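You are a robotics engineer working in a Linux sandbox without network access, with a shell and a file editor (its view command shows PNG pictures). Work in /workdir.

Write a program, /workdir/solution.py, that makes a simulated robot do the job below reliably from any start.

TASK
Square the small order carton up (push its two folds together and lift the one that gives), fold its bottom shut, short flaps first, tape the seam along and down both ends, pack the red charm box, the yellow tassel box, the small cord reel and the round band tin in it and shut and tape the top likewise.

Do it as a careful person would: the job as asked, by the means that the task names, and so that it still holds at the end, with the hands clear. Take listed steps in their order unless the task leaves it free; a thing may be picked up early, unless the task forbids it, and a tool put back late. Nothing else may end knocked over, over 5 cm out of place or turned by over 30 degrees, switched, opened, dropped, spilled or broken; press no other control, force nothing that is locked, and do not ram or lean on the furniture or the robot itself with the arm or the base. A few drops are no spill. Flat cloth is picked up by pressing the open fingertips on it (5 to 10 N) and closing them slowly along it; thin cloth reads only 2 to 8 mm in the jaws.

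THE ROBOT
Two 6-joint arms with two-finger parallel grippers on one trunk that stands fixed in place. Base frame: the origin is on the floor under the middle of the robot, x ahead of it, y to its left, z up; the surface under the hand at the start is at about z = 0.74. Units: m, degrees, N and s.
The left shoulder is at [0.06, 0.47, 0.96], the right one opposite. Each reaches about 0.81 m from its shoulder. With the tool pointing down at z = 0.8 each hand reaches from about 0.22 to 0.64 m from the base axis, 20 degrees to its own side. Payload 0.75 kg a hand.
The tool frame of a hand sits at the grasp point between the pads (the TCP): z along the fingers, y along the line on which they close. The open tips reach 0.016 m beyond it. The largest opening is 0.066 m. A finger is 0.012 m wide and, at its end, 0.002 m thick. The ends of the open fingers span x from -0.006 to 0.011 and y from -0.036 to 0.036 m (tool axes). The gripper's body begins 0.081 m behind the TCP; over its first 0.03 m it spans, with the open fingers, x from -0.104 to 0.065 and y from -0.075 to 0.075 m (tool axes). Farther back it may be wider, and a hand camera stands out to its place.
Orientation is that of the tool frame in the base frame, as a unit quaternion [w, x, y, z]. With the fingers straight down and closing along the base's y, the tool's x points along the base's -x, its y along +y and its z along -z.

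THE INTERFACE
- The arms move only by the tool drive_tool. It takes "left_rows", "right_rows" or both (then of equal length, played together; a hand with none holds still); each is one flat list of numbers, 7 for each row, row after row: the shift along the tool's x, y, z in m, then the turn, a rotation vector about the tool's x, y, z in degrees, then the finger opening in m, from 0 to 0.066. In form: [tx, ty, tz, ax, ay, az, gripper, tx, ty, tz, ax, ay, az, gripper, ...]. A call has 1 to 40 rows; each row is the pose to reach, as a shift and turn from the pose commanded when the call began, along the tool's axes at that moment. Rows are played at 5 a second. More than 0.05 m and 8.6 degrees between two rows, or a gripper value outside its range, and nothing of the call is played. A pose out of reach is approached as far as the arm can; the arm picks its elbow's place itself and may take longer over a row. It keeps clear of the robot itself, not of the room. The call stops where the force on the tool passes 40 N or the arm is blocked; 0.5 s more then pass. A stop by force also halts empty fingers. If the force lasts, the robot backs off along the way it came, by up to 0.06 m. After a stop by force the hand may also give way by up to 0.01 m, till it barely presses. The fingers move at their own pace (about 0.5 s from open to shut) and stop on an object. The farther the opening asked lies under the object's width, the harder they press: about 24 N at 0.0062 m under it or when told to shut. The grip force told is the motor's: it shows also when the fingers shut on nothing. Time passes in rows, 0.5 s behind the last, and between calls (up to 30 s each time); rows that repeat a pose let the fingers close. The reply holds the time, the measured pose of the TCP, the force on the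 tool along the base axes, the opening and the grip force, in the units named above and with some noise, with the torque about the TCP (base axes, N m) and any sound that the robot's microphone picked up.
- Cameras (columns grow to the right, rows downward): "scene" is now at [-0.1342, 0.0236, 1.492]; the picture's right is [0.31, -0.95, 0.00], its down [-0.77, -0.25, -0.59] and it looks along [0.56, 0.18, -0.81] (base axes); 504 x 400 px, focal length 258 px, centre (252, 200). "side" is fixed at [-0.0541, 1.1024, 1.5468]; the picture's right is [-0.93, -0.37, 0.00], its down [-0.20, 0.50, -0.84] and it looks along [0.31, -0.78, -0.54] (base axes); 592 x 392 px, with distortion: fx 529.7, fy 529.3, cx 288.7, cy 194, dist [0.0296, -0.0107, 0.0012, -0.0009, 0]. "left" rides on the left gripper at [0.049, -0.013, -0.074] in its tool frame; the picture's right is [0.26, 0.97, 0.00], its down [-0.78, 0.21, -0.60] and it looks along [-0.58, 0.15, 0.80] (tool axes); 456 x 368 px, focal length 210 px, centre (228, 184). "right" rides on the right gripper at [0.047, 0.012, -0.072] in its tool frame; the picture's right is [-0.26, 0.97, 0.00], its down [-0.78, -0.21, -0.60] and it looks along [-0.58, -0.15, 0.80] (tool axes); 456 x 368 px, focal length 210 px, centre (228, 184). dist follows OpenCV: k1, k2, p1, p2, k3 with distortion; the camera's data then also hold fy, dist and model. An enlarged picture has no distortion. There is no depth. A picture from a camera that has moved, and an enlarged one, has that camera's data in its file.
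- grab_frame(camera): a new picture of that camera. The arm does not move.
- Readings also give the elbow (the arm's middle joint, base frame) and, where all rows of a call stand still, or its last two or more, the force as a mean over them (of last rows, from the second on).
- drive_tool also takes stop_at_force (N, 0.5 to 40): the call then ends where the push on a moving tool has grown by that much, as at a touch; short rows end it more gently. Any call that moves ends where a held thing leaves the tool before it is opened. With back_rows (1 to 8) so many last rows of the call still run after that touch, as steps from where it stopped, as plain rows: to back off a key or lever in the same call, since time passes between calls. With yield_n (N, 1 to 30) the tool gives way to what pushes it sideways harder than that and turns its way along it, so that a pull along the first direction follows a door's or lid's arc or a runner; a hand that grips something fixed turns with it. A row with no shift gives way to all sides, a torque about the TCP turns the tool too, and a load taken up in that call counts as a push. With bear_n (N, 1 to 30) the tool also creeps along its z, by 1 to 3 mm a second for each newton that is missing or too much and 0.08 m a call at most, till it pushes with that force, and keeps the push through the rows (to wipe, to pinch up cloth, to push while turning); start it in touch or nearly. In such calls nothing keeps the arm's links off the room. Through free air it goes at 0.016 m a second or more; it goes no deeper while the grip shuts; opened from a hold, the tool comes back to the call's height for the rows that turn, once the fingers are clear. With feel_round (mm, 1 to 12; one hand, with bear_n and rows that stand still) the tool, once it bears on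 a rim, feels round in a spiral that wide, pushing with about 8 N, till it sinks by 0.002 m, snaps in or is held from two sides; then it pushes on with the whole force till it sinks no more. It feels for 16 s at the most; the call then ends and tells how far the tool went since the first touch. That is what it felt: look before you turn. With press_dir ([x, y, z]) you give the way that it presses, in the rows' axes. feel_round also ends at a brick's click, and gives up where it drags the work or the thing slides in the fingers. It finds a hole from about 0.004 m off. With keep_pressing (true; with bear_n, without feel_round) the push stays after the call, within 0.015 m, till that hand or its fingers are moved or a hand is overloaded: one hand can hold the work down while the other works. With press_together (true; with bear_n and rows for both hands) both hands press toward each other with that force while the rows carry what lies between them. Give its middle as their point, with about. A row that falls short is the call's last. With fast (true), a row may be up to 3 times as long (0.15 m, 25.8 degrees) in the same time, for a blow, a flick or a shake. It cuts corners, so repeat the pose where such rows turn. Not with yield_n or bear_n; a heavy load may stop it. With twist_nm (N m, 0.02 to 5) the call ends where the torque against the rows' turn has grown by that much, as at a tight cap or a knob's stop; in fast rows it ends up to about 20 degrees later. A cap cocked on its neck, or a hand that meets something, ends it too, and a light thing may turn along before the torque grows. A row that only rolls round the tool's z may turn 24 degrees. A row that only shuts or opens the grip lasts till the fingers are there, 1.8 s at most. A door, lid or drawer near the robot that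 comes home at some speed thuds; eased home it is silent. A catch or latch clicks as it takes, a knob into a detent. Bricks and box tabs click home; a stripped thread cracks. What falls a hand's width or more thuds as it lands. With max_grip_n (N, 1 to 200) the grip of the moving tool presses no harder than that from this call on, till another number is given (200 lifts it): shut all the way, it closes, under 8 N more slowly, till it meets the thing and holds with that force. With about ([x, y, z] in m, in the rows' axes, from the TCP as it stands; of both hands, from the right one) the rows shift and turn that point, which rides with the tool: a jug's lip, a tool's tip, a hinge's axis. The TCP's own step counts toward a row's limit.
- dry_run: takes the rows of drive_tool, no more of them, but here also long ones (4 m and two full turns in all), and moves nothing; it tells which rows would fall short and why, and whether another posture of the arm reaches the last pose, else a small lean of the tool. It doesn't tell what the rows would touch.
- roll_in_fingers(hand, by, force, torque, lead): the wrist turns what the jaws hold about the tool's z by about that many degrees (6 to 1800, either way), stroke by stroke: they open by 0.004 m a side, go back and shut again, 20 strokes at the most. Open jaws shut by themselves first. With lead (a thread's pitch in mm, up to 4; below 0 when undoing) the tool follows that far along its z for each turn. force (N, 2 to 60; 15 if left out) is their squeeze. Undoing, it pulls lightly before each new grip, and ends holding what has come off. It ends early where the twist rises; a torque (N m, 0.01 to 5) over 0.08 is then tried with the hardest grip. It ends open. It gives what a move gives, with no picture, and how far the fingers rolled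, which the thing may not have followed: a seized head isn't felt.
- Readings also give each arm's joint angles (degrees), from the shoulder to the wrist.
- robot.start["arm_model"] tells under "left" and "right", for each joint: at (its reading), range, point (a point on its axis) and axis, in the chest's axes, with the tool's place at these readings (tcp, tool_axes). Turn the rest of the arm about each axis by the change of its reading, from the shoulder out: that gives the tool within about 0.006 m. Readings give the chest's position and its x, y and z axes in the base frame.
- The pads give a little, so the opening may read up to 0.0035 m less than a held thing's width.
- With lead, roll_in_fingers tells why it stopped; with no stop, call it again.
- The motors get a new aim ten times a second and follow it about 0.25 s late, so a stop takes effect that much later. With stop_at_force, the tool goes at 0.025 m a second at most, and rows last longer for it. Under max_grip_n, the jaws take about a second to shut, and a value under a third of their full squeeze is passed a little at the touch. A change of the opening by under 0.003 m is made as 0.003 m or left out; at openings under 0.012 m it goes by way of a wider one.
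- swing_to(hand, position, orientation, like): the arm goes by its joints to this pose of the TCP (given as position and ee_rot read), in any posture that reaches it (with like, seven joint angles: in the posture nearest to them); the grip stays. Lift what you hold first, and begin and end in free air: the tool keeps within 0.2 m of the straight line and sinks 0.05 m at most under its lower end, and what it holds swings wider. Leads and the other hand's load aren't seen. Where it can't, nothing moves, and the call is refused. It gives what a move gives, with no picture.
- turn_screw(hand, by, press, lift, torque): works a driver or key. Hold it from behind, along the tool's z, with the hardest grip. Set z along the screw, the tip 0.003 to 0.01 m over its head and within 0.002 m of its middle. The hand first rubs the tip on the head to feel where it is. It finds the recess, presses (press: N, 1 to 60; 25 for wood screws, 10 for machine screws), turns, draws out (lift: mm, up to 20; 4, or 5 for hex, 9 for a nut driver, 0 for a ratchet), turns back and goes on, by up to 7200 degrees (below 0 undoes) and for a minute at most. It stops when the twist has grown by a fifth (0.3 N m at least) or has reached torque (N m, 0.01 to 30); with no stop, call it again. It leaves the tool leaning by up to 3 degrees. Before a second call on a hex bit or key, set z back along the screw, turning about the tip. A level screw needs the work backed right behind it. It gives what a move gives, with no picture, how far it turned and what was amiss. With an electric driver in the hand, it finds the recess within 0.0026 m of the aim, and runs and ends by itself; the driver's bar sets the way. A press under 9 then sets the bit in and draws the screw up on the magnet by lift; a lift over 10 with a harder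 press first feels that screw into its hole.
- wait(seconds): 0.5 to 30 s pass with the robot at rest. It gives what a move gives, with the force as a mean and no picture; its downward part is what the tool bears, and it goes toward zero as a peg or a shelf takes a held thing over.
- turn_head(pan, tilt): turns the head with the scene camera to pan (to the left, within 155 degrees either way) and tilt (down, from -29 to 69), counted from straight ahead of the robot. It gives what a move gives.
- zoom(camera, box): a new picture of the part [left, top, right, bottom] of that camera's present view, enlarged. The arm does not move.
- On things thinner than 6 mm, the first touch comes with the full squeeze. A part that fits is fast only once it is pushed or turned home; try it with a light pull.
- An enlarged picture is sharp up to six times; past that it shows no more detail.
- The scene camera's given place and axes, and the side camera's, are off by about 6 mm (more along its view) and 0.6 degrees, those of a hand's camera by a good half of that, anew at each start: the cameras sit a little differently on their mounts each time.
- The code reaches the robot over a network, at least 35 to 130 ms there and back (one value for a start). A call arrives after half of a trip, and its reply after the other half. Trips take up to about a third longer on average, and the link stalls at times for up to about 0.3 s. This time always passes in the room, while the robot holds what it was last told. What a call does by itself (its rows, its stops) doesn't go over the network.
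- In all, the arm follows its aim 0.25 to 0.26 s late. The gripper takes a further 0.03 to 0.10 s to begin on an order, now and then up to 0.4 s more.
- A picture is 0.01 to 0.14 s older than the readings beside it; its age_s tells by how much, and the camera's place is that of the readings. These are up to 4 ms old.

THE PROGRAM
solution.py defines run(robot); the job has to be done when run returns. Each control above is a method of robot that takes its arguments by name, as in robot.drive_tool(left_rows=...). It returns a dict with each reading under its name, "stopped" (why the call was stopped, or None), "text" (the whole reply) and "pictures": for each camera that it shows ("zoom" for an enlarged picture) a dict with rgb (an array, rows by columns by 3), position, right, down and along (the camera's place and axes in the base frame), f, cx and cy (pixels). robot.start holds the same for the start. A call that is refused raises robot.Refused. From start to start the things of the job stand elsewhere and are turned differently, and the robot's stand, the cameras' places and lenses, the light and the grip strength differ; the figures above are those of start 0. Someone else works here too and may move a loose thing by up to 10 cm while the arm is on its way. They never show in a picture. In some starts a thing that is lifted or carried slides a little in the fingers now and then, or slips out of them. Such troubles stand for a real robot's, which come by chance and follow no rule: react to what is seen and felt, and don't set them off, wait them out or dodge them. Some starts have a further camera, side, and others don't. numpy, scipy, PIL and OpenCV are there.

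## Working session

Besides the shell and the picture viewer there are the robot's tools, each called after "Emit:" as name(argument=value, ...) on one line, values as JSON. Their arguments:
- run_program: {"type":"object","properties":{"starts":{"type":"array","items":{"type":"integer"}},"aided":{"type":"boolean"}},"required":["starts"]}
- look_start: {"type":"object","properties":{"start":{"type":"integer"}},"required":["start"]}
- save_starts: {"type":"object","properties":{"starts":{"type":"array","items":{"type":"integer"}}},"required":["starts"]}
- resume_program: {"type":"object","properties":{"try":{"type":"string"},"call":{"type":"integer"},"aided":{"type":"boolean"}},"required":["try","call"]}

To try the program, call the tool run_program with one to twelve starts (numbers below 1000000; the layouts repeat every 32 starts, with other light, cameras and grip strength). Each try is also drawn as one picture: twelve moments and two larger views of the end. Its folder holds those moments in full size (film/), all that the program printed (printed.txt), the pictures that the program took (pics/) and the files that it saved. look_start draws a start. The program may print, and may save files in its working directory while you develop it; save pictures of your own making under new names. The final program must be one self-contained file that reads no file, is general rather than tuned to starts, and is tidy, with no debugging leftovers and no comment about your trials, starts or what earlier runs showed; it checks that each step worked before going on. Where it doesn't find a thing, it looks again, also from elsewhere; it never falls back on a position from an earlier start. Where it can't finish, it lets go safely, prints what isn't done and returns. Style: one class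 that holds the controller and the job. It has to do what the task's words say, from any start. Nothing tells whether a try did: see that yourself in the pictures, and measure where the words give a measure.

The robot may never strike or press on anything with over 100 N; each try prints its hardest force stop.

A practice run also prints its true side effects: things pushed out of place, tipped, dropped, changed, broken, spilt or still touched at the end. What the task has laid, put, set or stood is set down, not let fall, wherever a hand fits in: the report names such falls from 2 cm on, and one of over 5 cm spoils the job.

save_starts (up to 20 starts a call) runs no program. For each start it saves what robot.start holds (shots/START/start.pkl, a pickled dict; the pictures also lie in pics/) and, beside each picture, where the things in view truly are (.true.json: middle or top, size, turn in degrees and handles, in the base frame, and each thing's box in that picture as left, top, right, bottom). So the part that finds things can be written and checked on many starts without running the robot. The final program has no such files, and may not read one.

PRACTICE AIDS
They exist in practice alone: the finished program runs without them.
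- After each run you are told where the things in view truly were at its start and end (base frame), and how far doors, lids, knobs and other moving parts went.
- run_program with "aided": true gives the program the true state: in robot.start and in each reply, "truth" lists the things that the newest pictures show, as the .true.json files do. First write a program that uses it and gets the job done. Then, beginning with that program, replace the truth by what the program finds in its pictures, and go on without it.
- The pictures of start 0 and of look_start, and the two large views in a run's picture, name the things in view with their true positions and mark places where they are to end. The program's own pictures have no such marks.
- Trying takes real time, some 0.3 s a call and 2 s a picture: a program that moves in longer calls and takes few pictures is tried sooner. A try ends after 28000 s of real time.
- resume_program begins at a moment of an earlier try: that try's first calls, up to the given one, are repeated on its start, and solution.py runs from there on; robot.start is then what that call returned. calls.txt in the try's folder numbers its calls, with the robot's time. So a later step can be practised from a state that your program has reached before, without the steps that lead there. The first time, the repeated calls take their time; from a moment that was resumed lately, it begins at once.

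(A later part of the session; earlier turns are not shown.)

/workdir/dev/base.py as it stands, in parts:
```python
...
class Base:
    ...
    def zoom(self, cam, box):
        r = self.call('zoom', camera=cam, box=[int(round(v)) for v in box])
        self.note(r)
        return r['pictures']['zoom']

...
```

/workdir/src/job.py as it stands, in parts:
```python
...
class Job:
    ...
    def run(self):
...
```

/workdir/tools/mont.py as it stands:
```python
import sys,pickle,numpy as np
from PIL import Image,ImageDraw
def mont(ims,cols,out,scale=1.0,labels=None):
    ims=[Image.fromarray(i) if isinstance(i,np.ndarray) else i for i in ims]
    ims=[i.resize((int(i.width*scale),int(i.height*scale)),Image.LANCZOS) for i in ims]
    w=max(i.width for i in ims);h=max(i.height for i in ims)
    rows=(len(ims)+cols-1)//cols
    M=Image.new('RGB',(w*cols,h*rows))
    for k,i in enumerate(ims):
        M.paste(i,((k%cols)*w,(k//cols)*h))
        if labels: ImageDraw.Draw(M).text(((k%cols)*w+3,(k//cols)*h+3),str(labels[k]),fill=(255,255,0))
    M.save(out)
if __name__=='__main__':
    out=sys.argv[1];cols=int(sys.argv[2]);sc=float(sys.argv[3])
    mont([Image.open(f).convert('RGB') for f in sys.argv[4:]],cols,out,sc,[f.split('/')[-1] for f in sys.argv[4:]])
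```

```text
truly, at the end (base frame, m): small order carton middle [0.403, -0.048, 0.792], turned -33.0 degrees; red charm box middle [0.33, -0.141, 0.765], turned -30.0 degrees; small order carton inside top [0.356, -0.12, 0.748], turned -33.0 degrees; yellow tassel box middle [0.358, -0.065, 0.763], turned 154.0 degrees; small cord reel middle [0.335, -0.141, 0.802], turned 109.0 degrees; round band tin middle [0.313, -0.062, 0.794], turned 51.0 degrees; small order carton back top flap middle [0.308, -0.202, 0.886], turned to -10.0 degrees (shut 90.0, open 0.0); small order carton right top flap middle [0.423, -0.165, 0.839], turned to 90.1 degrees (shut 90.0, open 0.0); small order carton back wall middle [0.312, -0.195, 0.792], turned to 91.3 degrees (shut 90.0, open 0.0); red tape gun middle [0.478, -0.381, 0.769], turned -9.0 degrees; small order carton right wall middle [0.46, -0.188, 0.792], turned to 88.7 degrees (shut 90.0, open 0.0); small order carton left top flap middle [0.285, -0.074, 0.865], turned to 53.9 degrees (shut 90.0, open 0.0); small order carton front top flap middle [0.402, -0.048, 0.886], turned to 1.4 degrees (shut 90.0, open 0.0); small order carton back bottom flap middle [0.335, -0.159, 0.742], turned to 90.0 degrees (shut 90.0, open 0.0); small order carton right bottom flap middle [0.423, -0.165, 0.745], turned to 89.7 degrees (shut 90.0, open 0.0)
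truly, parts that move: small order carton left wall turns from 90 (shut) to 0 (open) degrees: 2 at the start, 2 to 135 on the way, 88.7 at the end; small order carton back bottom flap turns from 90 (shut) to 0 (open) degrees: 0 at the start, 0 to 90.4 on the way, 90 at the end; small order carton left bottom flap turns from 90 (shut) to 0 (open) degrees: 0 at the start, 0 to 155.8 on the way, 89.7 at the end; small order carton back wall turns from 90 (shut) to 0 (open) degrees: 178 at the start, 45 to 178 on the way, 91.3 at the end; small order carton left top flap turns from 90 (shut) to 0 (open) degrees: 0 at the start, 0 to 91.3 on the way, 53.9 at the end; small order carton front bottom flap turns from 90 (shut) to 0 (open) degrees: 0 at the start, 0 to 90.2 on the way, 90 at the end; small order carton front top flap turns from 90 (shut) to 0 (open) degrees: 0 at the start, -13.8 to 14.2 on the way, 1.4 at the end; small order carton back top flap turns from 90 (shut) to 0 (open) degrees: 0 at the start, -75.7 to 2.6 on the way, -10 at the end
Trying again to pack the red charm box, because a finger landed on something beside the red charm box.
Trying again to fold the far top flap, because the far flap did not fold.
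Trying again to fold the far top flap, because stopped in row 15 (left hand): the arm was blocked.
Trying again to fold the far top flap, because the far flap did not fold.
Trying again to fold the far top flap, because the far flap did not fold.
Trying again to fold the far top flap, because stopped in row 15 (left hand): the arm was blocked.
Trying again to fold the far top flap, because the far flap did not fold.
Trying again to fold the far top flap, because the far flap did not fold.
Stopped because the far flap did not fold. Not done: fold the far top flap; tape the top.

start 141: the program ran to its end; ended at 1161 s after 619 calls; force stops 0; side effects: none; picture: runs/099_start141/film.png
truly, at the start (base frame, m): red charm box middle [0.389, 0.304, 0.758], turned 25.0 degrees; small order carton inside top [0.346, 0.105, 0.828], turned -79.0 degrees; yellow tassel box middle [0.441, 0.459, 0.756], turned -27.0 degrees; small cord reel middle [0.359, -0.315, 0.759], turned -93.0 degrees; round band tin middle [0.447, -0.239, 0.755], turned -118.0 degrees; small order carton left wall middle [0.383, 0.149, 0.749], turned to 2.0 degrees (shut 90.0, open 0.0); small order carton left bottom flap middle [0.295, 0.131, 0.749], turned to 0.0 degrees (shut 90.0, open 0.0); small order carton left top flap middle [0.471, 0.166, 0.749], turned to 0.0 degrees (shut 90.0, open 0.0); small order carton front bottom flap middle [0.298, 0.096, 0.742], turned to 0.0 degrees (shut 90.0, open 0.0); small order carton front top flap middle [0.482, 0.133, 0.742], turned to 0.0 degrees (shut 90.0, open 0.0); small order carton back bottom flap middle [0.332, -0.071, 0.752], turned to 0.0 degrees (shut 90.0, open 0.0); small order carton back wall middle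 [0.424, -0.052, 0.752], turned to 178.0 degrees (shut 90.0, open 0.0); small order carton back top flap middle [0.516, -0.034, 0.752], turned to 0.0 degrees (shut 90.0, open 0.0); carton leaflet middle [0.696, -0.032, 0.873], turned -99.0 degrees
truly, at the end (base frame, m): small order carton middle [0.436, -0.054, 0.792], turned -41.0 degrees; red charm box middle [0.351, -0.138, 0.765], turned -37.0 degrees; yellow tassel box middle [0.393, -0.074, 0.763], turned 147.0 degrees; small cord reel middle [0.353, -0.134, 0.802], turned -4.0 degrees; small order carton back top flap middle [0.353, -0.155, 0.843], turned to 90.2 degrees (shut 90.0, open 0.0); small order carton right top flap middle [0.44, -0.172, 0.839], turned to 90.4 degrees (shut 90.0, open 0.0); red tape gun middle [0.452, -0.439, 0.769], turned -15.0 degrees; small order carton back wall middle [0.325, -0.187, 0.792], turned to 91.0 degrees (shut 90.0, open 0.0); small order carton right wall middle [0.473, -0.2, 0.792], turned to 89.0 degrees (shut 90.0, open 0.0); small order carton front top flap middle [0.408, -0.086, 0.843], turned to 90.3 degrees (shut 90.0, open 0.0); small order carton left top flap middle [0.321, -0.069, 0.839], turned to 90.0 degrees (shut 90.0, open 0.0)
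truly, parts that move: small order carton left wall turns from 90 (shut) to 0 (open) degrees: 2 at the start, 2 to 135 on the way, 89 at the end; small order carton left bottom flap turns from 90 (shut) to 0 (open) degrees: 0 at the start, 0 to 151.3 on the way, 89.7 at the end; small order carton left top flap turns from 90 (shut) to 0 (open) degrees: 0 at the start, 0 to 98.9 on the way, 90 at the end; small order carton front bottom flap turns from 90 (shut) to 0 (open) degrees: 0 at the start, 0 to 90.6 on the way, 90 at the end; small order carton front top flap turns from 90 (shut) to 0 (open) degrees: 0 at the start, -12.6 to 90.3 on the way, 90.3 at the end; small order carton back bottom flap turns from 90 (shut) to 0 (open) degrees: 0 at the start, 0 to 90.4 on the way, 90 at the end; small order carton back wall turns from 90 (shut) to 0 (open) degrees: 178 at the start, 45 to 178 on the way, 91 at the end; small order carton back top flap turns from 90 (shut) to 0 (open) degrees: 0 at the start, -76.3 to 90.3 on the way, 90.2 at the end

start 142: the program ran to its end; ended at 1332 s after 677 calls; force stops 2, the hardest at 44 N; side effects: none; picture: runs/099_start142/film.png
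truly, at the start (base frame, m): red charm box middle [0.356, 0.395, 0.758], turned 78.0 degrees; small order carton inside top [0.437, 0.135, 0.828], turned -90.0 degrees; yellow tassel box middle [0.612, 0.344, 0.756], turned 61.0 degrees; small cord reel middle [0.357, -0.196, 0.759], turned 33.0 degrees; round band tin middle [0.605, -0.202, 0.755], turned 65.0 degrees; small order carton left bottom flap middle [0.392, 0.17, 0.749], turned to 0.0 degrees (shut 90.0, open 0.0); small order carton left wall middle [0.482, 0.17, 0.749], turned to 2.0 degrees (shut 90.0, open 0.0); small order carton front bottom flap middle [0.388, 0.135, 0.742], turned to 0.0 degrees (shut 90.0, open 0.0); small order carton left top flap middle [0.572, 0.17, 0.749], turned to 0.0 degrees (shut 90.0, open 0.0); small order carton back bottom flap middle [0.388, -0.035, 0.752], turned to 0.0 degrees (shut 90.0, open 0.0); small order carton right bottom flap middle [0.392, -0.07, 0.745], turned to -0.0 degrees (shut 90.0, open 0.0); small order carton front top flap middle [0.576, 0.135, 0.742], turned to 0.0 degrees (shut 90.0, open 0.0); small order carton back wall middle [0.482, -0.035, 0.752], turned to 178.0 degrees (shut 90.0, open 0.0); small order carton right wall middle [0.482, -0.07, 0.745], turned to 2.0 degrees (shut 90.0, open 0.0); small order carton back top flap middle [0.576, -0.035, 0.752], turned to 0.0 degrees (shut 90.0, open 0.0); small order carton right top flap middle [0.572, -0.07, 0.745], turned to -0.0 degrees (shut 90.0, open 0.0)
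truly, at the end (base frame, m): small order carton middle [0.433, -0.046, 0.792], turned -38.0 degrees; small order carton inside top [0.379, -0.114, 0.748], turned -38.0 degrees; yellow tassel box middle [0.397, -0.051, 0.763], turned -38.0 degrees; small cord reel middle [0.422, -0.076, 0.798], turned 128.0 degrees; round band tin middle [0.374, -0.04, 0.794], turned -154.0 degrees; small order carton back top flap middle [0.352, -0.148, 0.843], turned to 90.2 degrees (shut 90.0, open 0.0); small order carton right top flap middle [0.441, -0.162, 0.838], turned to 92.1 degrees (shut 90.0, open 0.0); small order carton back wall middle [0.325, -0.183, 0.792], turned to 89.9 degrees (shut 90.0, open 0.0); red tape gun middle [0.51, -0.349, 0.769], turned 2.0 degrees; small order carton right wall middle [0.475, -0.189, 0.792], turned to 90.1 degrees (shut 90.0, open 0.0); small order carton front top flap middle [0.406, -0.08, 0.843], turned to 90.3 degrees (shut 90.0, open 0.0); small order carton left top flap middle [0.317, -0.066, 0.839], turned to 90.1 degrees (shut 90.0, open 0.0)
truly, parts that move: small order carton left bottom flap turns from 90 (shut) to 0 (open) degrees: 0 at the start, 0 to 158.7 on the way, 89.7 at the end; small order carton left wall turns from 90 (shut) to 0 (open) degrees: 2 at the start, 2 to 135 on the way, 90.1 at the end; small order carton front bottom flap turns from 90 (shut) to 0 (open) degrees: 0 at the start, -3.9 to 90.8 on the way, 90 at the end; small order carton left top flap turns from 90 (shut) to 0 (open) degrees: 0 at the start, 0 to 101.3 on the way, 90.1 at the end; small order carton back bottom flap turns from 90 (shut) to 0 (open) degrees: 0 at the start, -4.4 to 90.4 on the way, 90 at the end; small order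 carton right bottom flap turns from 90 (shut) to 0 (open) degrees: -0 at the start, -0 to 149.8 on the way, 89.7 at the end; small order carton front top flap turns from 90 (shut) to 0 (open) degrees: 0 at the start, -12.1 to 90.3 on the way, 90.3 at the end; small order carton back wall turns from 90 (shut) to 0 (open) degrees: 178 at the start, 45 to 178 on the way, 89.9 at the end
Trying again to fold the near top flap, because stopped in row 31 (right hand): the force on the tool passed its limit at 44 N (the readings are from after the stop).
Trying again to fold the near top flap, because stopped in row 32 (right hand): the force on the tool passed its limit at 43 N (the readings are from after the stop).

start 143: the program ran to its end; ended at 1114 s after 595 calls; force stops 0; side effects: none; picture: runs/099_start143/film.png
truly, at the start (base frame, m): small order carton middle [0.432, 0.035, 0.742], turned -90.0 degrees; red charm box middle [0.319, 0.254, 0.758], turned -122.0 degrees; small order carton inside top [0.387, 0.035, 0.828], turned -90.0 degrees; yellow tassel box middle [0.512, 0.346, 0.756], turned 95.0 degrees; small cord reel middle [0.343, -0.303, 0.759], turned -100.0 degrees; round band tin middle [0.452, -0.325, 0.755], turned -90.0 degrees; small order carton left bottom flap middle [0.342, 0.07, 0.749], turned to 0.0 degrees (shut 90.0, open 0.0); small order carton left wall middle [0.432, 0.07, 0.749], turned to 2.0 degrees (shut 90.0, open 0.0); small order carton back bottom flap middle [0.338, -0.135, 0.752], turned to 0.0 degrees (shut 90.0, open 0.0); small order carton front bottom flap middle [0.338, 0.035, 0.742], turned to 0.0 degrees (shut 90.0, open 0.0); small order carton back wall middle [0.432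, -0.135, 0.752], turned to 178.0 degrees (shut 90.0, open 0.0); small order carton left top flap middle [0.522, 0.07, 0.749], turned to 0.0 degrees (shut 90.0, open 0.0); small order carton front top flap middle [0.526, 0.035, 0.742], turned to 0.0 degrees (shut 90.0, open 0.0); small order carton back top flap middle [0.526, -0.135, 0.752], turned to 0.0 degrees (shut 90.0, open 0.0); red tape gun middle [0.461, -0.438, 0.769], turned 5.0 degrees
truly, at the end (base frame, m): small order carton middle [0.433, -0.056, 0.792], turned -40.0 degrees; red charm box middle [0.343, -0.14, 0.765], turned 141.0 degrees; small order carton inside top [0.376, -0.122, 0.748], turned -40.0 degrees; yellow tassel box middle [0.376, -0.071, 0.763], turned -38.0 degrees; small cord reel middle [0.357, -0.146, 0.802], turned -23.0 degrees; round band tin middle [0.34, -0.066, 0.794], turned 61.0 degrees; small order carton back top flap middle [0.349, -0.156, 0.843], turned to 90.2 degrees (shut 90.0, open 0.0); red tape gun middle [0.46, -0.429, 0.769], turned 14.0 degrees; small order carton right top flap middle [0.437, -0.174, 0.834], turned to 96.9 degrees (shut 90.0, open 0.0); small order carton back wall middle [0.321, -0.189, 0.792], turned to 90.4 degrees (shut 90.0, open 0.0); small order carton right wall middle [0.47, -0.202, 0.792], turned to 89.6 degrees (shut 90.0, open 0.0); small order carton front top flap middle [0.405, -0.089, 0.843], turned to 90.3 degrees (shut 90.0, open 0.0); small order carton left top flap middle [0.317, -0.072, 0.839], turned to 90.0 degrees (shut 90.0, open 0.0)
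truly, parts that move: small order carton left bottom flap turns from 90 (shut) to 0 (open) degrees: 0 at the start, 0 to 155.3 on the way, 89.7 at the end; small order carton left wall turns from 90 (shut) to 0 (open) degrees: 2 at the start, 2 to 135 on the way, 89.6 at the end; small order carton back bottom flap turns from 90 (shut) to 0 (open) degrees: 0 at the start, 0 to 90.6 on the way, 90 at the end; small order carton front bottom flap turns from 90 (shut) to 0 (open) degrees: 0 at the start, 0 to 90.5 on the way, 90 at the end; small order carton back wall turns from 90 (shut) to 0 (open) degrees: 178 at the start, 45 to 178 on the way, 90.4 at the end; small order carton left top flap turns from 90 (shut) to 0 (open) degrees: 0 at the start, 0 to 91.7 on the way, 90 at the end; small order carton front top flap turns from 90 (shut) to 0 (open) degrees: 0 at the start, -13.2 to 90.3 on the way, 90.3 at the end; small order carton back top flap turns from 90 (shut) to 0 (open) degrees: 0 at the start, -78.7 to 90.4 on the way, 90.2 at the end

start 144: the program ran to its end; ended at 1128 s after 591 calls; force stops 0; side effects: none; picture: runs/099_start144/film.png
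truly, at the start (base frame, m): small order carton middle [0.385, 0.162, 0.742], turned -84.0 degrees; red charm box middle [0.332, 0.384, 0.758], turned -144.0 degrees; small order carton inside top [0.341, 0.158, 0.828], turned -84.0 degrees; yellow tassel box middle [0.538, 0.353, 0.756], turned -11.0 degrees; small cord reel middle [0.287, -0.213, 0.759], turned 17.0 degrees; round band tin middle [0.43, -0.17, 0.755], turned 161.0 degrees; small order carton back bottom flap middle [0.309, -0.016, 0.752], turned to 0.0 degrees (shut 90.0, open 0.0); small order carton back wall middle [0.402, -0.007, 0.752], turned to 178.0 degrees (shut 90.0, open 0.0); small order carton front bottom flap middle [0.292, 0.153, 0.742], turned to 0.0 degrees (shut 90.0, open 0.0); small order carton left bottom flap middle [0.292, 0.188, 0.749], turned to 0.0 degrees (shut 90.0, open 0.0); small order carton back top flap middle [0.495, 0.002, 0.752], turned to 0.0 degrees (shut 90.0, open 0.0); small order carton left wall middle [0.382, 0.197, 0.749], turned to 2.0 degrees (shut 90.0, open 0.0); small order carton front top flap middle [0.479, 0.171, 0.742], turned to 0.0 degrees (shut 90.0, open 0.0); small order carton left top flap middle [0.471, 0.206, 0.749], turned to 0.0 degrees (shut 90.0, open 0.0); carton leaflet middle [0.682, 0.056, 0.873], turned -91.0 degrees; white yarn cone middle [0.657, 0.55, 0.807], turned 90.0 degrees
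truly, at the end (base frame, m): small order carton middle [0.422, -0.05, 0.792], turned -35.0 degrees; red charm box middle [0.348, -0.141, 0.765], turned 152.0 degrees; small order carton inside top [0.372, -0.121, 0.748], turned -35.0 degrees; yellow tassel box middle [0.376, -0.074, 0.763], turned -29.0 degrees; small cord reel middle [0.344, -0.135, 0.802], turned 55.0 degrees; round band tin middle [0.326, -0.067, 0.794], turned -106.0 degrees; small order carton back top flap middle [0.347, -0.157, 0.843], turned to 89.9 degrees (shut 90.0, open 0.0); small order carton right top flap middle [0.437, -0.167, 0.839], turned to 90.4 degrees (shut 90.0, open 0.0); small order carton back wall middle [0.323, -0.193, 0.792], turned to 90.2 degrees (shut 90.0, open 0.0); small order carton right wall middle [0.472, -0.191, 0.792], turned to 89.8 degrees (shut 90.0, open 0.0); red tape gun middle [0.541, -0.343, 0.769], turned -4.0 degrees; small order carton front top flap middle [0.397, -0.086, 0.843], turned to 90.3 degrees (shut 90.0, open 0.0); small order carton left top flap middle [0.308, -0.076, 0.839], turned to 90.0 degrees (shut 90.0, open 0.0); small order carton back bottom flap middle [0.347, -0.157, 0.742], turned to 90.0 degrees (shut 90.0, open 0.0)
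truly, parts that move: small order carton back bottom flap turns from 90 (shut) to 0 (open) degrees: 0 at the start, 0 to 90.5 on the way, 90 at the end; small order carton back wall turns from 90 (shut) to 0 (open) degrees: 178 at the start, 45 to 178 on the way, 90.2 at the end; small order carton front bottom flap turns from 90 (shut) to 0 (open) degrees: 0 at the start, 0 to 90.5 on the way, 90 at the end; small order carton left bottom flap turns from 90 (shut) to 0 (open) degrees: 0 at the start, 0 to 149.6 on the way, 89.7 at the end; small order carton back top flap turns from 90 (shut) to 0 (open) degrees: 0 at the start, -74.4 to 90.3 on the way, 89.9 at the end; small order carton left wall turns from 90 (shut) to 0 (open) degrees: 2 at the start, 2 to 135 on the way, 89.8 at the end; small order carton front top flap turns from 90 (shut) to 0 (open) degrees: 0 at the start, -11.7 to 90.3 on the way, 90.3 at the end; small order carton left top flap turns from 90 (shut) to 0 (open) degrees: 0 at the start, 0 to 96.9 on the way, 90 at the end

start 145: the program ran to its end; ended at 746 s after 495 calls; force stops 1, the hardest at 64 N; side effects: none; picture: runs/099_start145/film.png
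truly, at the start (base frame, m): small order carton middle [0.424, 0.041, 0.742], turned -111.0 degrees; red charm box middle [0.386, 0.251, 0.758], turned 38.0 degrees; small order carton inside top [0.383, 0.056, 0.828], turned -111.0 degrees; yellow tassel box middle [0.5, 0.261, 0.756], turned -93.0 degrees; small cord reel middle [0.298, -0.295, 0.759], turned 89.0 degrees; round band tin middle [0.466, -0.301, 0.755], turned -99.0 degrees; small order carton back wall middle [0.365, -0.118, 0.752], turned to 178.0 degrees (shut 90.0, open 0.0); small order carton back bottom flap middle [0.277, -0.086, 0.752], turned to 0.0 degrees (shut 90.0, open 0.0); small order carton back top flap middle [0.453, -0.151, 0.752], turned to 0.0 degrees (shut 90.0, open 0.0); small order carton left bottom flap middle [0.353, 0.105, 0.749], turned to 0.0 degrees (shut 90.0, open 0.0); small order carton front bottom flap middle [0.337, 0.074, 0.742], turned to 0.0 degrees (shut 90.0, open 0.0); small order carton left wall middle [0.437, 0.074, 0.749], turned to 2.0 degrees (shut 90.0, open 0.0); small order carton front top flap middle [0.512, 0.008, 0.742], turned to 0.0 degrees (shut 90.0, open 0.0); small order carton left top flap middle [0.521, 0.042, 0.749], turned to 0.0 degrees (shut 90.0, open 0.0); carton leaflet middle [0.714, 0.031, 0.873], turned -96.0 degrees
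truly, at the end (base frame, m): small order carton middle [0.477, 0.262, 0.742], turned -92.0 degrees; red charm box middle [0.363, 0.431, 0.758], turned 21.0 degrees; small order carton inside top [0.432, 0.264, 0.828], turned -92.0 degrees; yellow tassel box middle [0.55, 0.51, 0.756], turned -97.0 degrees; small cord reel middle [0.289, -0.332, 0.759], turned 83.0 degrees; round band tin middle [0.466, -0.301, 0.755], turned -99.0 degrees; small order carton left bottom flap middle [0.388, 0.301, 0.748], turned to 0.3 degrees (shut 90.0, open 0.0); red tape gun middle [0.502, -0.445, 0.769], turned 5.0 degrees; small order carton front bottom flap middle [0.383, 0.266, 0.742], turned to 0.0 degrees (shut 90.0, open 0.0); small order carton left wall middle [0.478, 0.297, 0.749], turned to 2.0 degrees (shut 90.0, open 0.0)
truly, parts that move: small order carton back wall turns from 90 (shut) to 0 (open) degrees: 178 at the start, 177.9 to 178 on the way, 178 at the end; small order carton back bottom flap turns from 90 (shut) to 0 (open) degrees: 0 at the start, 0 to 0 on the way, -0 at the end; small order carton back top flap turns from 90 (shut) to 0 (open) degrees: 0 at the start, 0 to 0.4 on the way, -0 at the end; small order carton left bottom flap turns from 90 (shut) to 0 (open) degrees: 0 at the start, -0.4 to 0.3 on the way, 0.3 at the end; small order carton front bottom flap turns from 90 (shut) to 0 (open) degrees: 0 at the start, 0 to 0.4 on the way, 0 at the end; small order carton left wall turns from 90 (shut) to 0 (open) degrees: 2 at the start, 2 to 2.1 on the way, 2 at the end; small order carton front top flap turns from 90 (shut) to 0 (open) degrees: 0 at the start, -1 to 0.5 on the way, 0.5 at the end; small order carton left top flap turns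 from 90 (shut) to 0 (open) degrees: 0 at the start, -0.2 to 0 on the way, -0.2 at the end
Trying again to make room, because stopped in row 1 (right hand): the force on the tool passed its limit at 64 N (the readings are from after the stop).
Trying again to square the carton, because the fold did not give.
Trying again to square the carton, because the fold did not give.
Trying again to square the carton, because the fold did not give.
Trying again to square the carton, because the fold did not give.
Trying again to square the carton, because the fold did not give.
Trying again to square the carton, because the fold did not give.
Trying again to square the carton, because the fold did not give.
Stopped because the fingertips missed the folds. Not done: square the carton; stand the carton up; fold the short bottom flaps; fold the near bottom flap; fold the far bottom flap; tape the bottom; turn the carton over; open the top wide; pack the yellow tassel box; pack the red charm box; pack the round band tin; pack the small cord reel; fold the short top flaps; fold the near top flap; fold the far top flap; tape the top.

start 146: the program ran to its end; ended at 1276 s after 673 calls; force stops 0; side effects: none; picture: runs/099_start146/film.png
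truly, at the start (base frame, m): red charm box middle [0.324, 0.231, 0.758], turned 165.0 degrees; small order carton inside top [0.31, 0.041, 0.828], turned -80.0 degrees; yellow tassel box middle [0.596, 0.168, 0.756], turned -22.0 degrees; small cord reel middle [0.355, -0.274, 0.759], turned -73.0 degrees; round band tin middle [0.478, -0.267, 0.755], turned 123.0 degrees; small order carton left wall middle [0.348, 0.084, 0.749], turned to 2.0 degrees (shut 90.0, open 0.0); small order carton left bottom flap middle [0.259, 0.068, 0.749], turned to 0.0 degrees (shut 90.0, open 0.0); small order carton left top flap middle [0.436, 0.099, 0.749], turned to 0.0 degrees (shut 90.0, open 0.0); small order carton back bottom flap middle [0.29, -0.134, 0.752], turned to 0.0 degrees (shut 90.0, open 0.0); small order carton front bottom flap middle [0.261, 0.033, 0.742], turned to 0.0 degrees (shut 90.0, open 0.0); small order carton right bottom flap middle [0.3, -0.168, 0.745], turned to -0.0 degrees (shut 90.0, open 0.0); small order carton back wall middle [0.383, -0.118, 0.752], turned to 178.0 degrees (shut 90.0, open 0.0); small order carton front top flap middle [0.446, 0.065, 0.742], turned to 0.0 degrees (shut 90.0, open 0.0); small order carton right wall middle [0.389, -0.153, 0.745], turned to 2.0 degrees (shut 90.0, open 0.0); small order carton back top flap middle [0.475, -0.102, 0.752], turned to 0.0 degrees (shut 90.0, open 0.0); small order carton right top flap middle [0.477, -0.138, 0.745], turned to -0.0 degrees (shut 90.0, open 0.0)
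truly, at the end (base frame, m): small order carton middle [0.431, -0.056, 0.792], turned -39.0 degrees; red charm box middle [0.348, -0.138, 0.765], turned 142.0 degrees; small order carton inside top [0.376, -0.124, 0.748], turned -39.0 degrees; yellow tassel box middle [0.389, -0.076, 0.763], turned -40.0 degrees; small cord reel middle [0.366, -0.151, 0.802], turned -27.0 degrees; round band tin middle [0.353, -0.069, 0.794], turned -165.0 degrees; small order carton back top flap middle [0.351, -0.159, 0.843], turned to 90.2 degrees (shut 90.0, open 0.0); small order carton right top flap middle [0.438, -0.175, 0.836], turned to 94.1 degrees (shut 90.0, open 0.0); small order carton back wall middle [0.324, -0.193, 0.792], turned to 91.1 degrees (shut 90.0, open 0.0); small order carton right wall middle [0.472, -0.201, 0.792], turned to 88.9 degrees (shut 90.0, open 0.0); red tape gun middle [0.532, -0.437, 0.769], turned 7.0 degrees; small order carton front top flap middle [0.404, -0.09, 0.843], turned to 90.3 degrees (shut 90.0, open 0.0); small order carton left top flap middle [0.317, -0.074, 0.839], turned to 90.1 degrees (shut 90.0, open 0.0)
truly, parts that move: small order carton left wall turns from 90 (shut) to 0 (open) degrees: 2 at the start, 2 to 135 on the way, 88.9 at the end; small order carton left bottom flap turns from 90 (shut) to 0 (open) degrees: 0 at the start, 0 to 155.6 on the way, 89.7 at the end; small order carton left top flap turns from 90 (shut) to 0 (open) degrees: 0 at the start, 0 to 99.9 on the way, 90.1 at the end; small order carton back bottom flap turns from 90 (shut) to 0 (open) degrees: 0 at the start, -1.5 to 90.5 on the way, 90 at the end; small order carton front bottom flap turns from 90 (shut) to 0 (open) degrees: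 0 at the start, -1.7 to 90.8 on the way, 90 at the end; small order carton right bottom flap turns from 90 (shut) to 0 (open) degrees: -0 at the start, -0 to 157.5 on the way, 89.7 at the end; small order carton back wall turns from 90 (shut) to 0 (open) degrees: 178 at the start, 45 to 178 on the way, 91.1 at the end; small order carton front top flap turns from 90 (shut) to 0 (open) degrees: 0 at the start, -12 to 90.3 on the way, 90.3 at the end
Trying again to fold the short bottom flaps, because the short flaps jam.
```

```bash
cd /workdir; cat tools/pics.py; ls runs/099_start145/pics/*.png | wc -l; awk '{print $1,$2,$4}' runs/099_start145/calls.txt | sed -n '95,175p' | awk '{printf "%s:%s:%s ", $1,$2,substr($3,1,2)}'; echo; ls runs/099_start145/film
```

```text
"""pics.py run scale cols call [call..]: montage of the pictures taken at these calls"""
import sys,glob,os,subprocess
run=sorted(glob.glob(f'runs/{sys.argv[1]}*'))[0]; calls=[l.split() for l in open(run+'/calls.txt')]
z=[int(c[0]) for c in calls if c[3] in('zoom','grab_frame')]
F=sorted(f for f in glob.glob(run+'/pics/*.png') if not f.split('/')[-1].startswith('000'))
zf=[f for f in F if 'zoom' in f]; zz=[int(c[0]) for c in calls if c[3]=='zoom'][-len(zf):]
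subprocess.run(['python3','tools/mont.py','view/a.png',sys.argv[3],sys.argv[2]]+[zf[min(range(len(zz)),key=lambda i:abs(zz[i]-int(c)))] for c in sys.argv[4:]],check=True); print('ok')
147
95:114.4:dr 96:118.6:dr 97:122.2:dr 98:122.3:zo 99:125.3:dr 100:127.5:dr 101:131.9:dr 102:135.7:dr 103:135.8:zo 104:136.2:zo 105:136.9:zo 106:137.6:zo 107:141.1:dr 108:141.2:gr 109:142.2:dr 110:143.0:dr 111:143.8:dr 112:143.9:gr 113:144.8:dr 114:145.7:dr 115:146.7:dr 116:147.7:dr 117:148.7:dr 118:149.7:dr 119:150.7:dr 120:151.4:dr 121:154.0:dr 122:155.6:wa 123:157.4:dr 124:158.4:dr 125:160.6:dr 126:163.2:dr 127:164.8:dr 128:168.2:dr 129:168.3:zo 130:168.5:zo 131:168.7:zo 132:168.8:zo 133:173.4:dr 134:177.3:dr 135:177.4:zo 136:179.6:dr 137:180.3:dr 138:181.1:dr 139:184.3:dr 140:187.5:dr 141:191.7:dr 142:195.1:dr 143:195.2:zo 144:198.1:dr 145:200.3:dr 146:204.4:dr 147:208.0:dr 148:208.1:zo 149:208.5:zo 150:209.1:zo 151:209.7:zo 152:213.2:dr 153:213.2:gr 154:214.3:dr 155:215.1:dr 156:215.9:dr 157:215.9:gr 158:216.8:dr 159:217.8:dr 160:218.8:dr 161:219.8:dr 162:220.8:dr 163:221.8:dr 164:222.8:dr 165:223.5:dr 166:224.3:dr 167:226.9:dr 168:228.5:wa 169:230.2:dr 170:231.4:dr 171:233.6:dr 172:235.2:dr 173:236.8:dr 174:240.2:dr 175:240.3:zo 
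00_0s.png
01_15s.png
02_50s.png
03_74s.png
04_114s.png
05_168s.png
06_234s.png
07_333s.png
08_464s.png
09_545s.png
10_642s.png
11_746s.png
```

View /workdir/runs/099_start145/film.png

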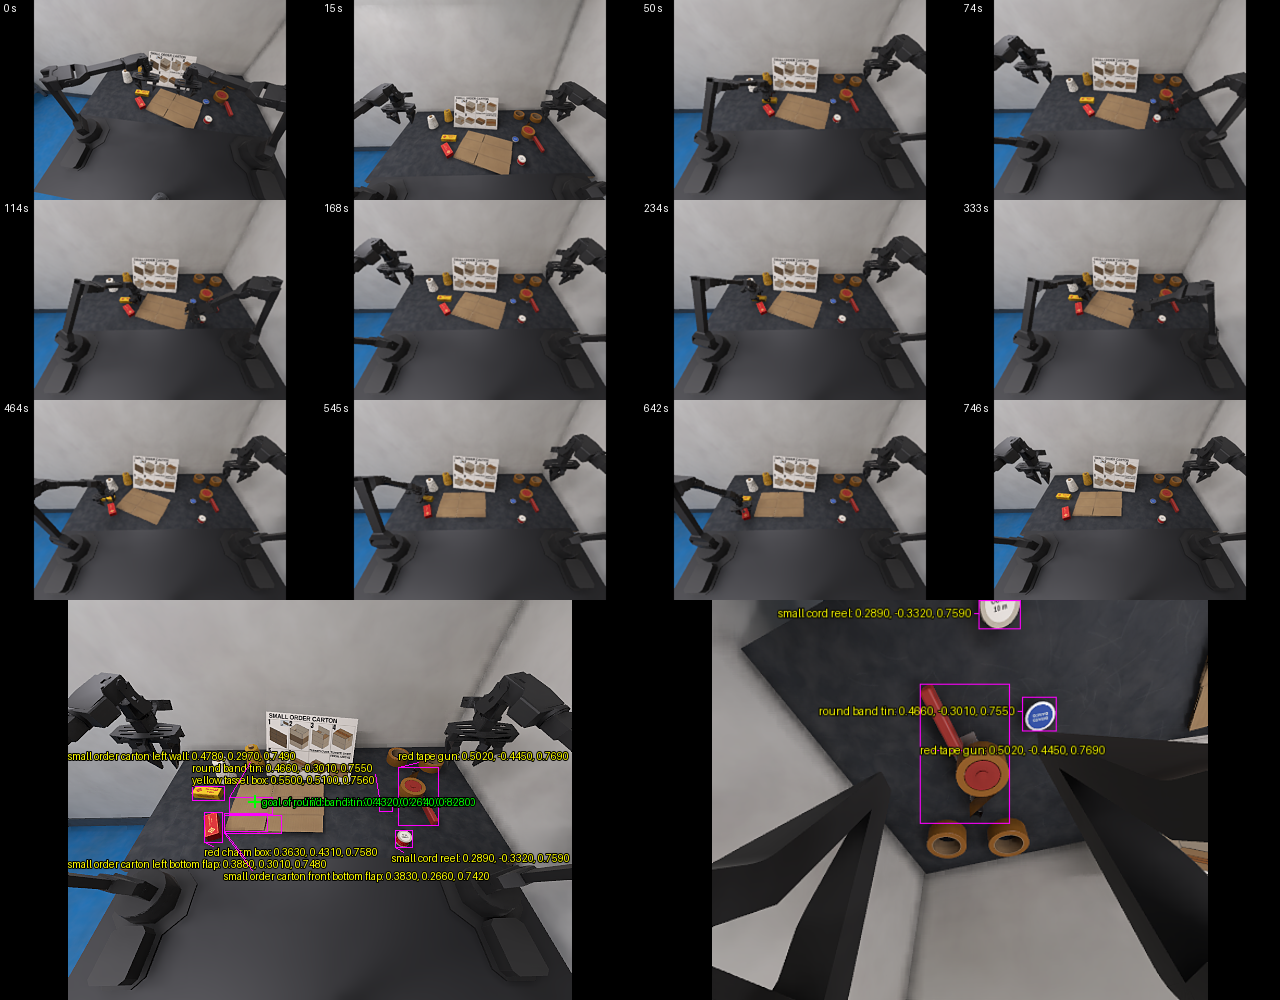

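```bash
cd /workdir && awk '{print $1,$4}' runs/099_start145/calls.txt | python3 -c "
import sys
L=[l.split() for l in sys.stdin]; s=''.join(x[1][0] for x in L)
import re
print([m.end() for m in re.finditer('ddzddddddz',s)], [m.end() for m in re.finditer('dzd{5,9}z',s)])"; python3 tools/pics.py 099_start145 0.9 3 98 143 190 250 320 400
```

```text
[] [98, 143, 187, 235, 280, 344, 390, 454]
ok
```

View /workdir/view/a.png

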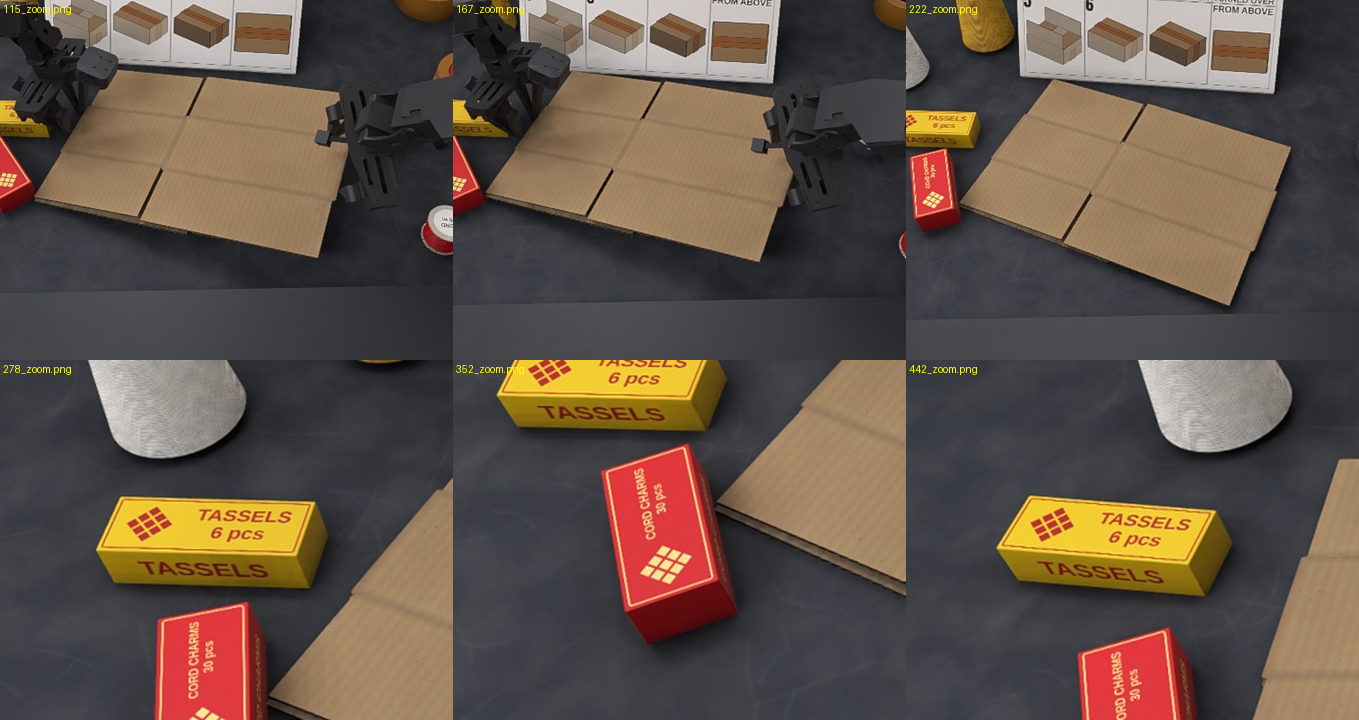

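```bash
cd /workdir; grep -c "fold did not give" runs/09[0-9]*/printed.txt runs/08[5-9]*/printed.txt 2>/dev/null | grep -v ":0" | sed 's/runs.//; s/.printed.txt//' | tr '\n' ' '; awk '$4=="zoom"{printf "%s:%s ",$1,$2}' runs/099_start139/calls.txt | tr ' ' '\n' | tail -42 | tr '\n' ' '; python3 - <<'E'
import glob,subprocess
a=sorted(glob.glob('runs/099_start136/pics/*zoom.png')); b=sorted(glob.glob('runs/099_start139/pics/*.png')); c=sorted(glob.glob('runs/099_start140/pics/*zoom.png'))
print([x.split('/')[-1][:-4] for x in b[-22:]]); print(len(a),len(c))
E
```

```text
092_start15:3 092_start16:1 092_start25:1 092_start26:1 096_start124:1 096_start125:2 099_start139:1 099_start145:7 197:276.7 198:276.9 201:285.0 207:301.4 218:337.4 221:345.7 235:366.4 237:368.6 240:375.7 244:378.5 256:410.6 259:422.8 265:449.9 268:459.1 279:474.4 282:485.9 286:506.6 289:516.1 300:528.8 306:537.7 324:566.4 330:581.4 336:592.1 337:592.4 338:594.5 341:596.1 342:598.0 345:599.9 348:603.6 349:604.8 354:613.0 360:623.8 363:630.5 369:641.3 372:647.9 378:658.7 381:665.5 386:675.4 389:682.1 394:692.2 397:698.8 403:709.7 ['380_zoom', '382_scene', '383_zoom', '384_zoom', '386_scene', '387_zoom', '389_scene', '390_zoom', '391_zoom', '393_scene', '396_zoom', '402_zoom', '405_zoom', '412_zoom', '415_zoom', '421_zoom', '424_zoom', '430_zoom', '433_zoom', '438_zoom', '441_zoom', '447_zoom']
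107 112
```

```bash
cd /workdir && sed -n '/def fold_short_flaps/,/taking things/p' src/job.py; sed -n '/def seal/,/the job/p' src/job.py
```

```text
    def fold_short_flaps(self):
        """Each hand braces an end wall with one finger and bends its flap in with the other, far enough for it to stay flat."""
        def astride(hand, tilt, gap, out, up, sway=0.0):
            slant = 11 * (self.stance == 'bottom')  # toward the side on which the fingertips grip, or the open carton shears away
            R = aim(self.yaw + 90 + 90 * SIDE[hand], tilt, 90 * SIDE[hand]) @ turn(Y, slant)
            return tip_at(self.at(SIDE[hand] * (END + out), SIDE[hand] * sway, up) + R[:, 1] * np.sign(R[2, 1]) * gap / 2, R, gap)

        def pair(*pose):
            return [astride(hand, *pose) for hand in HANDS]

        self.slide(*FOLDING, 2.6)
        self.approach(partial(pair, 62, OPEN, 0.055, 0))
        self.locate_hands()
        bent, stood = pair(35, OPEN, 0.004, -0.04), (self.centre, self.yaw, self.skew, self.flaps)
        self.both([pair(62, OPEN, 0.045, -0.002), pair(62, OPEN, 0.033, -0.002), pair(60, OPEN, 0.012, -0.004), pair(50, OPEN, 0.004, -0.015)], step=0.012)
        self.flaps = *self.flaps[:2], max(self.flaps[2], 48)
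        astray = not self.sight_carton([(self.yaw + turned, 90 + turned) for turned in (0, -25, 25)], loose=True)
        astray = astray or norm(self.centre - stood[0]) > 0.025 or abs(self.yaw - stood[1]) > 12
        self.centre, self.yaw, self.skew, self.flaps = stood
        if astray:
            self.both([pair(50, OPEN, 0.04, 0.03)], step=0.015)
            raise Trouble('the carton gave way instead of its short flaps')
        for sway in (0.012, 0.018, 0.024, None):
            jammed = self.lower([dict(zip(HANDS, pair(tilt, OPEN, 0.004, up))) for tilt, up in ((45, -0.023), (40, -0.032), (35, -0.04))])
            jammed = jammed or (self.off_goal('left') - self.off_goal('right')) @ heading(self.yaw) > 0.024
            self.note('shorts in')
            if not jammed or not sway:
                break
            self.both([pair(45, OPEN, 0.006, -0.023, side * sway) for side in (0, 1, -1, 0)], step=0.012)  # lets the flaps true the corners
        if not jammed:
            free = HANDS if self.stance == 'bottom' else ('right',)  # the packed things lie under the left top flap
            urged = []
            for gap in (0.045, 0.045, 0.02, 0.02, 0.02, 0.02):
                done = self.go(step=0.008, hold=4, **{hand: astride(hand, 28, gap, 0.003, -0.05) for hand in free})
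                high = [hand for hand in free if self.off_goal(hand)[2] > 0.007 and urged.count(hand) < 2]
                if done and not high and max(map(self.width, free)) < 0.025:
                    break
                for hand in high:
                    self.anchor(hand)
                urged += high
            self.note('shorts bent')
            self.call('wait', seconds=12)
            self.flaps = *self.flaps[:2], 92
        self.both([bent] * (not jammed) + [pair(50, OPEN, 0.01, 0), pair(50, OPEN, 0.04, 0.03)], step=0.015)
        if jammed:
            raise Trouble('the short flaps jam')
        self.find_carton()

    def on_flap(self, side, along, angle, R, force=0.0, radius=0.071, out=0.003):
        """Shut fingertips on the outer face of the far (side 1) or near (-1) long flap, folded in by this angle.

        While the flap stands upright they also drag it down, which keeps the carton from tipping."""
        outward = side * heading(self.yaw - 90)
        edge, face = Z * cos(angle) - outward * sin(angle), outward * cos(angle) + Z * sin(angle)
        drag = np.interp(angle, [0, 15, 30, 55], [0, 0.45, 0.45, 0]) if force > 0 and radius > 0 else 0
        return tip_at(self.at(along, side * WALL, 0.002) + edge * radius + face * out, R, 0.0, -force * (face + drag * Z))

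    def flap_is_down(self, pusher):
        """Whether the hand that pushes a long flap has come as near to the one that braces the carton as it should."""
        off = self.off_goal(pusher)
        return abs((off - self.off_goal(OTHER[pusher])) @ heading(self.yaw - 90)) < 0.035 and abs(off[2]) < 0.015

    def fold_near_flap(self):
        """The left fingers, astride the far flap, brace the carton and keep the left short flap down."""
        def hold(up, out, force=0.0):
            across = WALL + out - 0.025 - sin(self.flaps[1]) * (up + 0.02)
            return tip_at(self.at(0.075, across, up), aim(self.yaw + 180, 55, 180), 0.05, -force * heading(self.yaw - 90) - 0.5 * force * Z)

        def push(angle, force=0.0, out=0.003):
            return self.on_flap(-1, 0.07, angle, aim(self.yaw - 85, np.interp(angle, [0, 90], [tilt, 38]), 90), force, out=out)

        if self.failures:
            self.fold_short_flaps()
        start, tilt = (0, 70) if self.stance == 'bottom' else (-50, 55)
        self.approach(lambda: (moved(hold(0.07, 0.02), 0.08 * heading(self.yaw)), push(start, out=0.035)))
        self.go(step=0.012, left=[hold(0.07, 0.02), hold(0, 0.015), hold(-0.006, 0.002)])
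        self.note('held')
        self.both([(hold(-0.006, 0.002, bending(a) * cos(a)), push(a, bending(a))) for a in range(start, 90, 10)]
                  + [(hold(-0.006, 0.002), push(90, 9))], step=0.012, hold=2)
        self.note('near down')
        down = self.flap_is_down('right')
        if down:
            self.call('wait', seconds=12)
            self.flaps = SPRUNG, self.flaps[1], 92
        self.go(step=0.015, right=[push(a, out=0.008) for a in (75, 60, 45)] + [push(30, out=0.04)] if down else push(start, out=0.035))
        self.go(step=0.015, left=[hold(0, 0.015), hold(0.06, 0.02), moved(hold(0.08, 0.02), 0.08 * heading(self.yaw))])
        if not down:
            raise Trouble('the near flap did not fold')
        self.find_carton()

    def fold_far_flap(self):
        def push(angle, force=0.0, out=0.003):
            return self.on_flap(1, 0.03, angle, aim(self.yaw + 102, np.interp(angle, [0, 90], [72, 38]), 90), force, out=out)

        def brace(force=0.0, out=0.003):
            return self.on_flap(-1, 0.03, 0, aim(self.yaw - 90, 24, 90), force, -0.012, out)

        self.slide(*self.taping)
        self.approach(lambda: (push(self.flaps[1], out=0.03), brace(out=0.03)))
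        self.both([(push(a, bending(a)), brace(bending(a) * cos(a))) for a in range(0, 90, 10)] + [(push(90, 9), brace())], step=0.012, hold=2)
        self.note('far down')
        if not self.flap_is_down('left'):
            self.both([(push(self.flaps[1], out=0.03), brace(out=0.03))], step=0.015)
            raise Trouble('the far flap did not fold')
        self.call('wait', seconds=12)
        self.flaps = SPRUNG, SPRUNG, 92
        self.both([(push(a, out=0.008), brace(out=0.01)) for a in (75, 60, 45)] + [(push(30, out=0.05), brace(out=0.04))], step=0.015)
        self.find_carton()

    def hold_flaps_shut(self):
        """The open left fingers come down on both sprung long flaps and press them flat."""
        def tent(angle, force=0.0, up=0.0):
            gap = min(OPEN, 2 * (WALL - 0.064 * sin(angle)))
            return tip_at(self.at(0.05, 0, 0.004 + 0.064 * cos(angle) + up), aim(self.yaw + 180, 32, 180), gap, -force * Z)

        self.travel('left', tent(50, up=0.07))
        self.go(left=tent(50, up=0.035))
        self.settle('left')
        self.go(step=0.008, hold=1, left=[tent(*pose) for pose in ((50, 0), (60, 3), (75, 6), (90, 10), (90, 14))])
        self.note('tent')
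        if abs(self.off_goal('left')[2]) > 0.012:
            raise Trouble('the long flaps do not lie flat')
        self.pressing = True

    def flare_long_flaps(self):
        """Bends the top flaps outward: the far one clear of the short flaps, and the near one wide, to make room for a hand."""
        def brace(up, out, force=0.0):
            return tip_at(self.at(0.02, WALL - 0.004 - out + OPEN / 2, up), aim(self.yaw + 180, 17, 180), OPEN, force * heading(self.yaw - 90))

        def pull(angle, force=0.0, radius=0.066, out=0.008):
            return self.on_flap(-1, 0.01, -angle, aim(self.yaw, 10, 180), -force, radius, -out)

        self.slide(*FOLDING, 2.6)
        self.approach(lambda: (brace(0.12, 0.022), pull(0, radius=0.125, out=0.03)))
        self.both([(brace(0.062, 0.022), pull(0, 0, 0.02, 0.03)), (brace(0.062, 0), pull(0, 0, 0.02, 0.014))], step=0.015)
        self.both([(brace(0.062, out, 6), pull(0, 6, 0.02, 0.006)) for out in (0, -0.022)], step=0.008, hold=2)
        self.note('far flared')
        self.call('wait', seconds=6)
        self.both([(brace(0.062, 0.005), pull(0, 0, 0.02, 0.02)), (brace(0.025, 0.005), pull(0, out=0.025)), (brace(0.025, 0), pull(0, out=0.014))], step=0.015)
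        self.both([(brace(0.025, 0, 6), pull(a, 6, 0.066 + a * 5e-5, 0.006)) for a in range(10, 90, 10)], step=0.012, hold=2)
        self.note('flared')
        self.call('wait', seconds=12)
        self.go(step=0.015, right=[pull(a, out=0.012) for a in (65, 50, 35)] + [pull(15, radius=0.13)])
        self.go(left=[brace(0.025, 0.02), brace(0.13, 0.02)])
        self.flaps = -44, -4, 0
        self.find_carton()

    # ---------------------------------------------------------------- taking things and putting them down
    def seal(self):
        self.slide(*self.taping)
        self.hold_flaps_shut()
        self.pick(GUN, 0.17)
        if not self.gun_rest or not self.failures and norm(self.held['right'].place[0] - self.gun_rest.place[0]) > 0.04:
            self.gun_rest = self.held['right']
        self.held['right'] = self.gun_rest
        self.flaps = 90, 90, 92
        self.find_carton()
        self.lay_tape()
        self.pressing = False
        self.park('left')
        self.put_back('right')
        self.park('right')
        self.find_carton()
        self.check_tape()

    # ---------------------------------------------------------------- the job
```

```bash
cd /workdir && python3 - <<'E'
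import glob,subprocess
a=sorted(glob.glob('runs/099_start136/pics/*zoom.png')); c=sorted(glob.glob('runs/099_start140/pics/*zoom.png'))
calls=[l.split() for l in open('runs/099_start136/calls.txt')]
s=''.join(x[3][0] for x in calls); i=s.rfind('w'); k=s[:i+22].count('z'); print(i,s[i:i+40],k)
b='runs/099_start139/pics/'
subprocess.run(['python3','tools/mont.py','view/a.png','3','0.8',a[k-1],a[k-2],b+'380_zoom.png',b+'391_zoom.png',c[-1],c[-2]])
E
```

```text
376 wdzddddddddddddzzzzztgztgztgztgzzzztgztg 62
```

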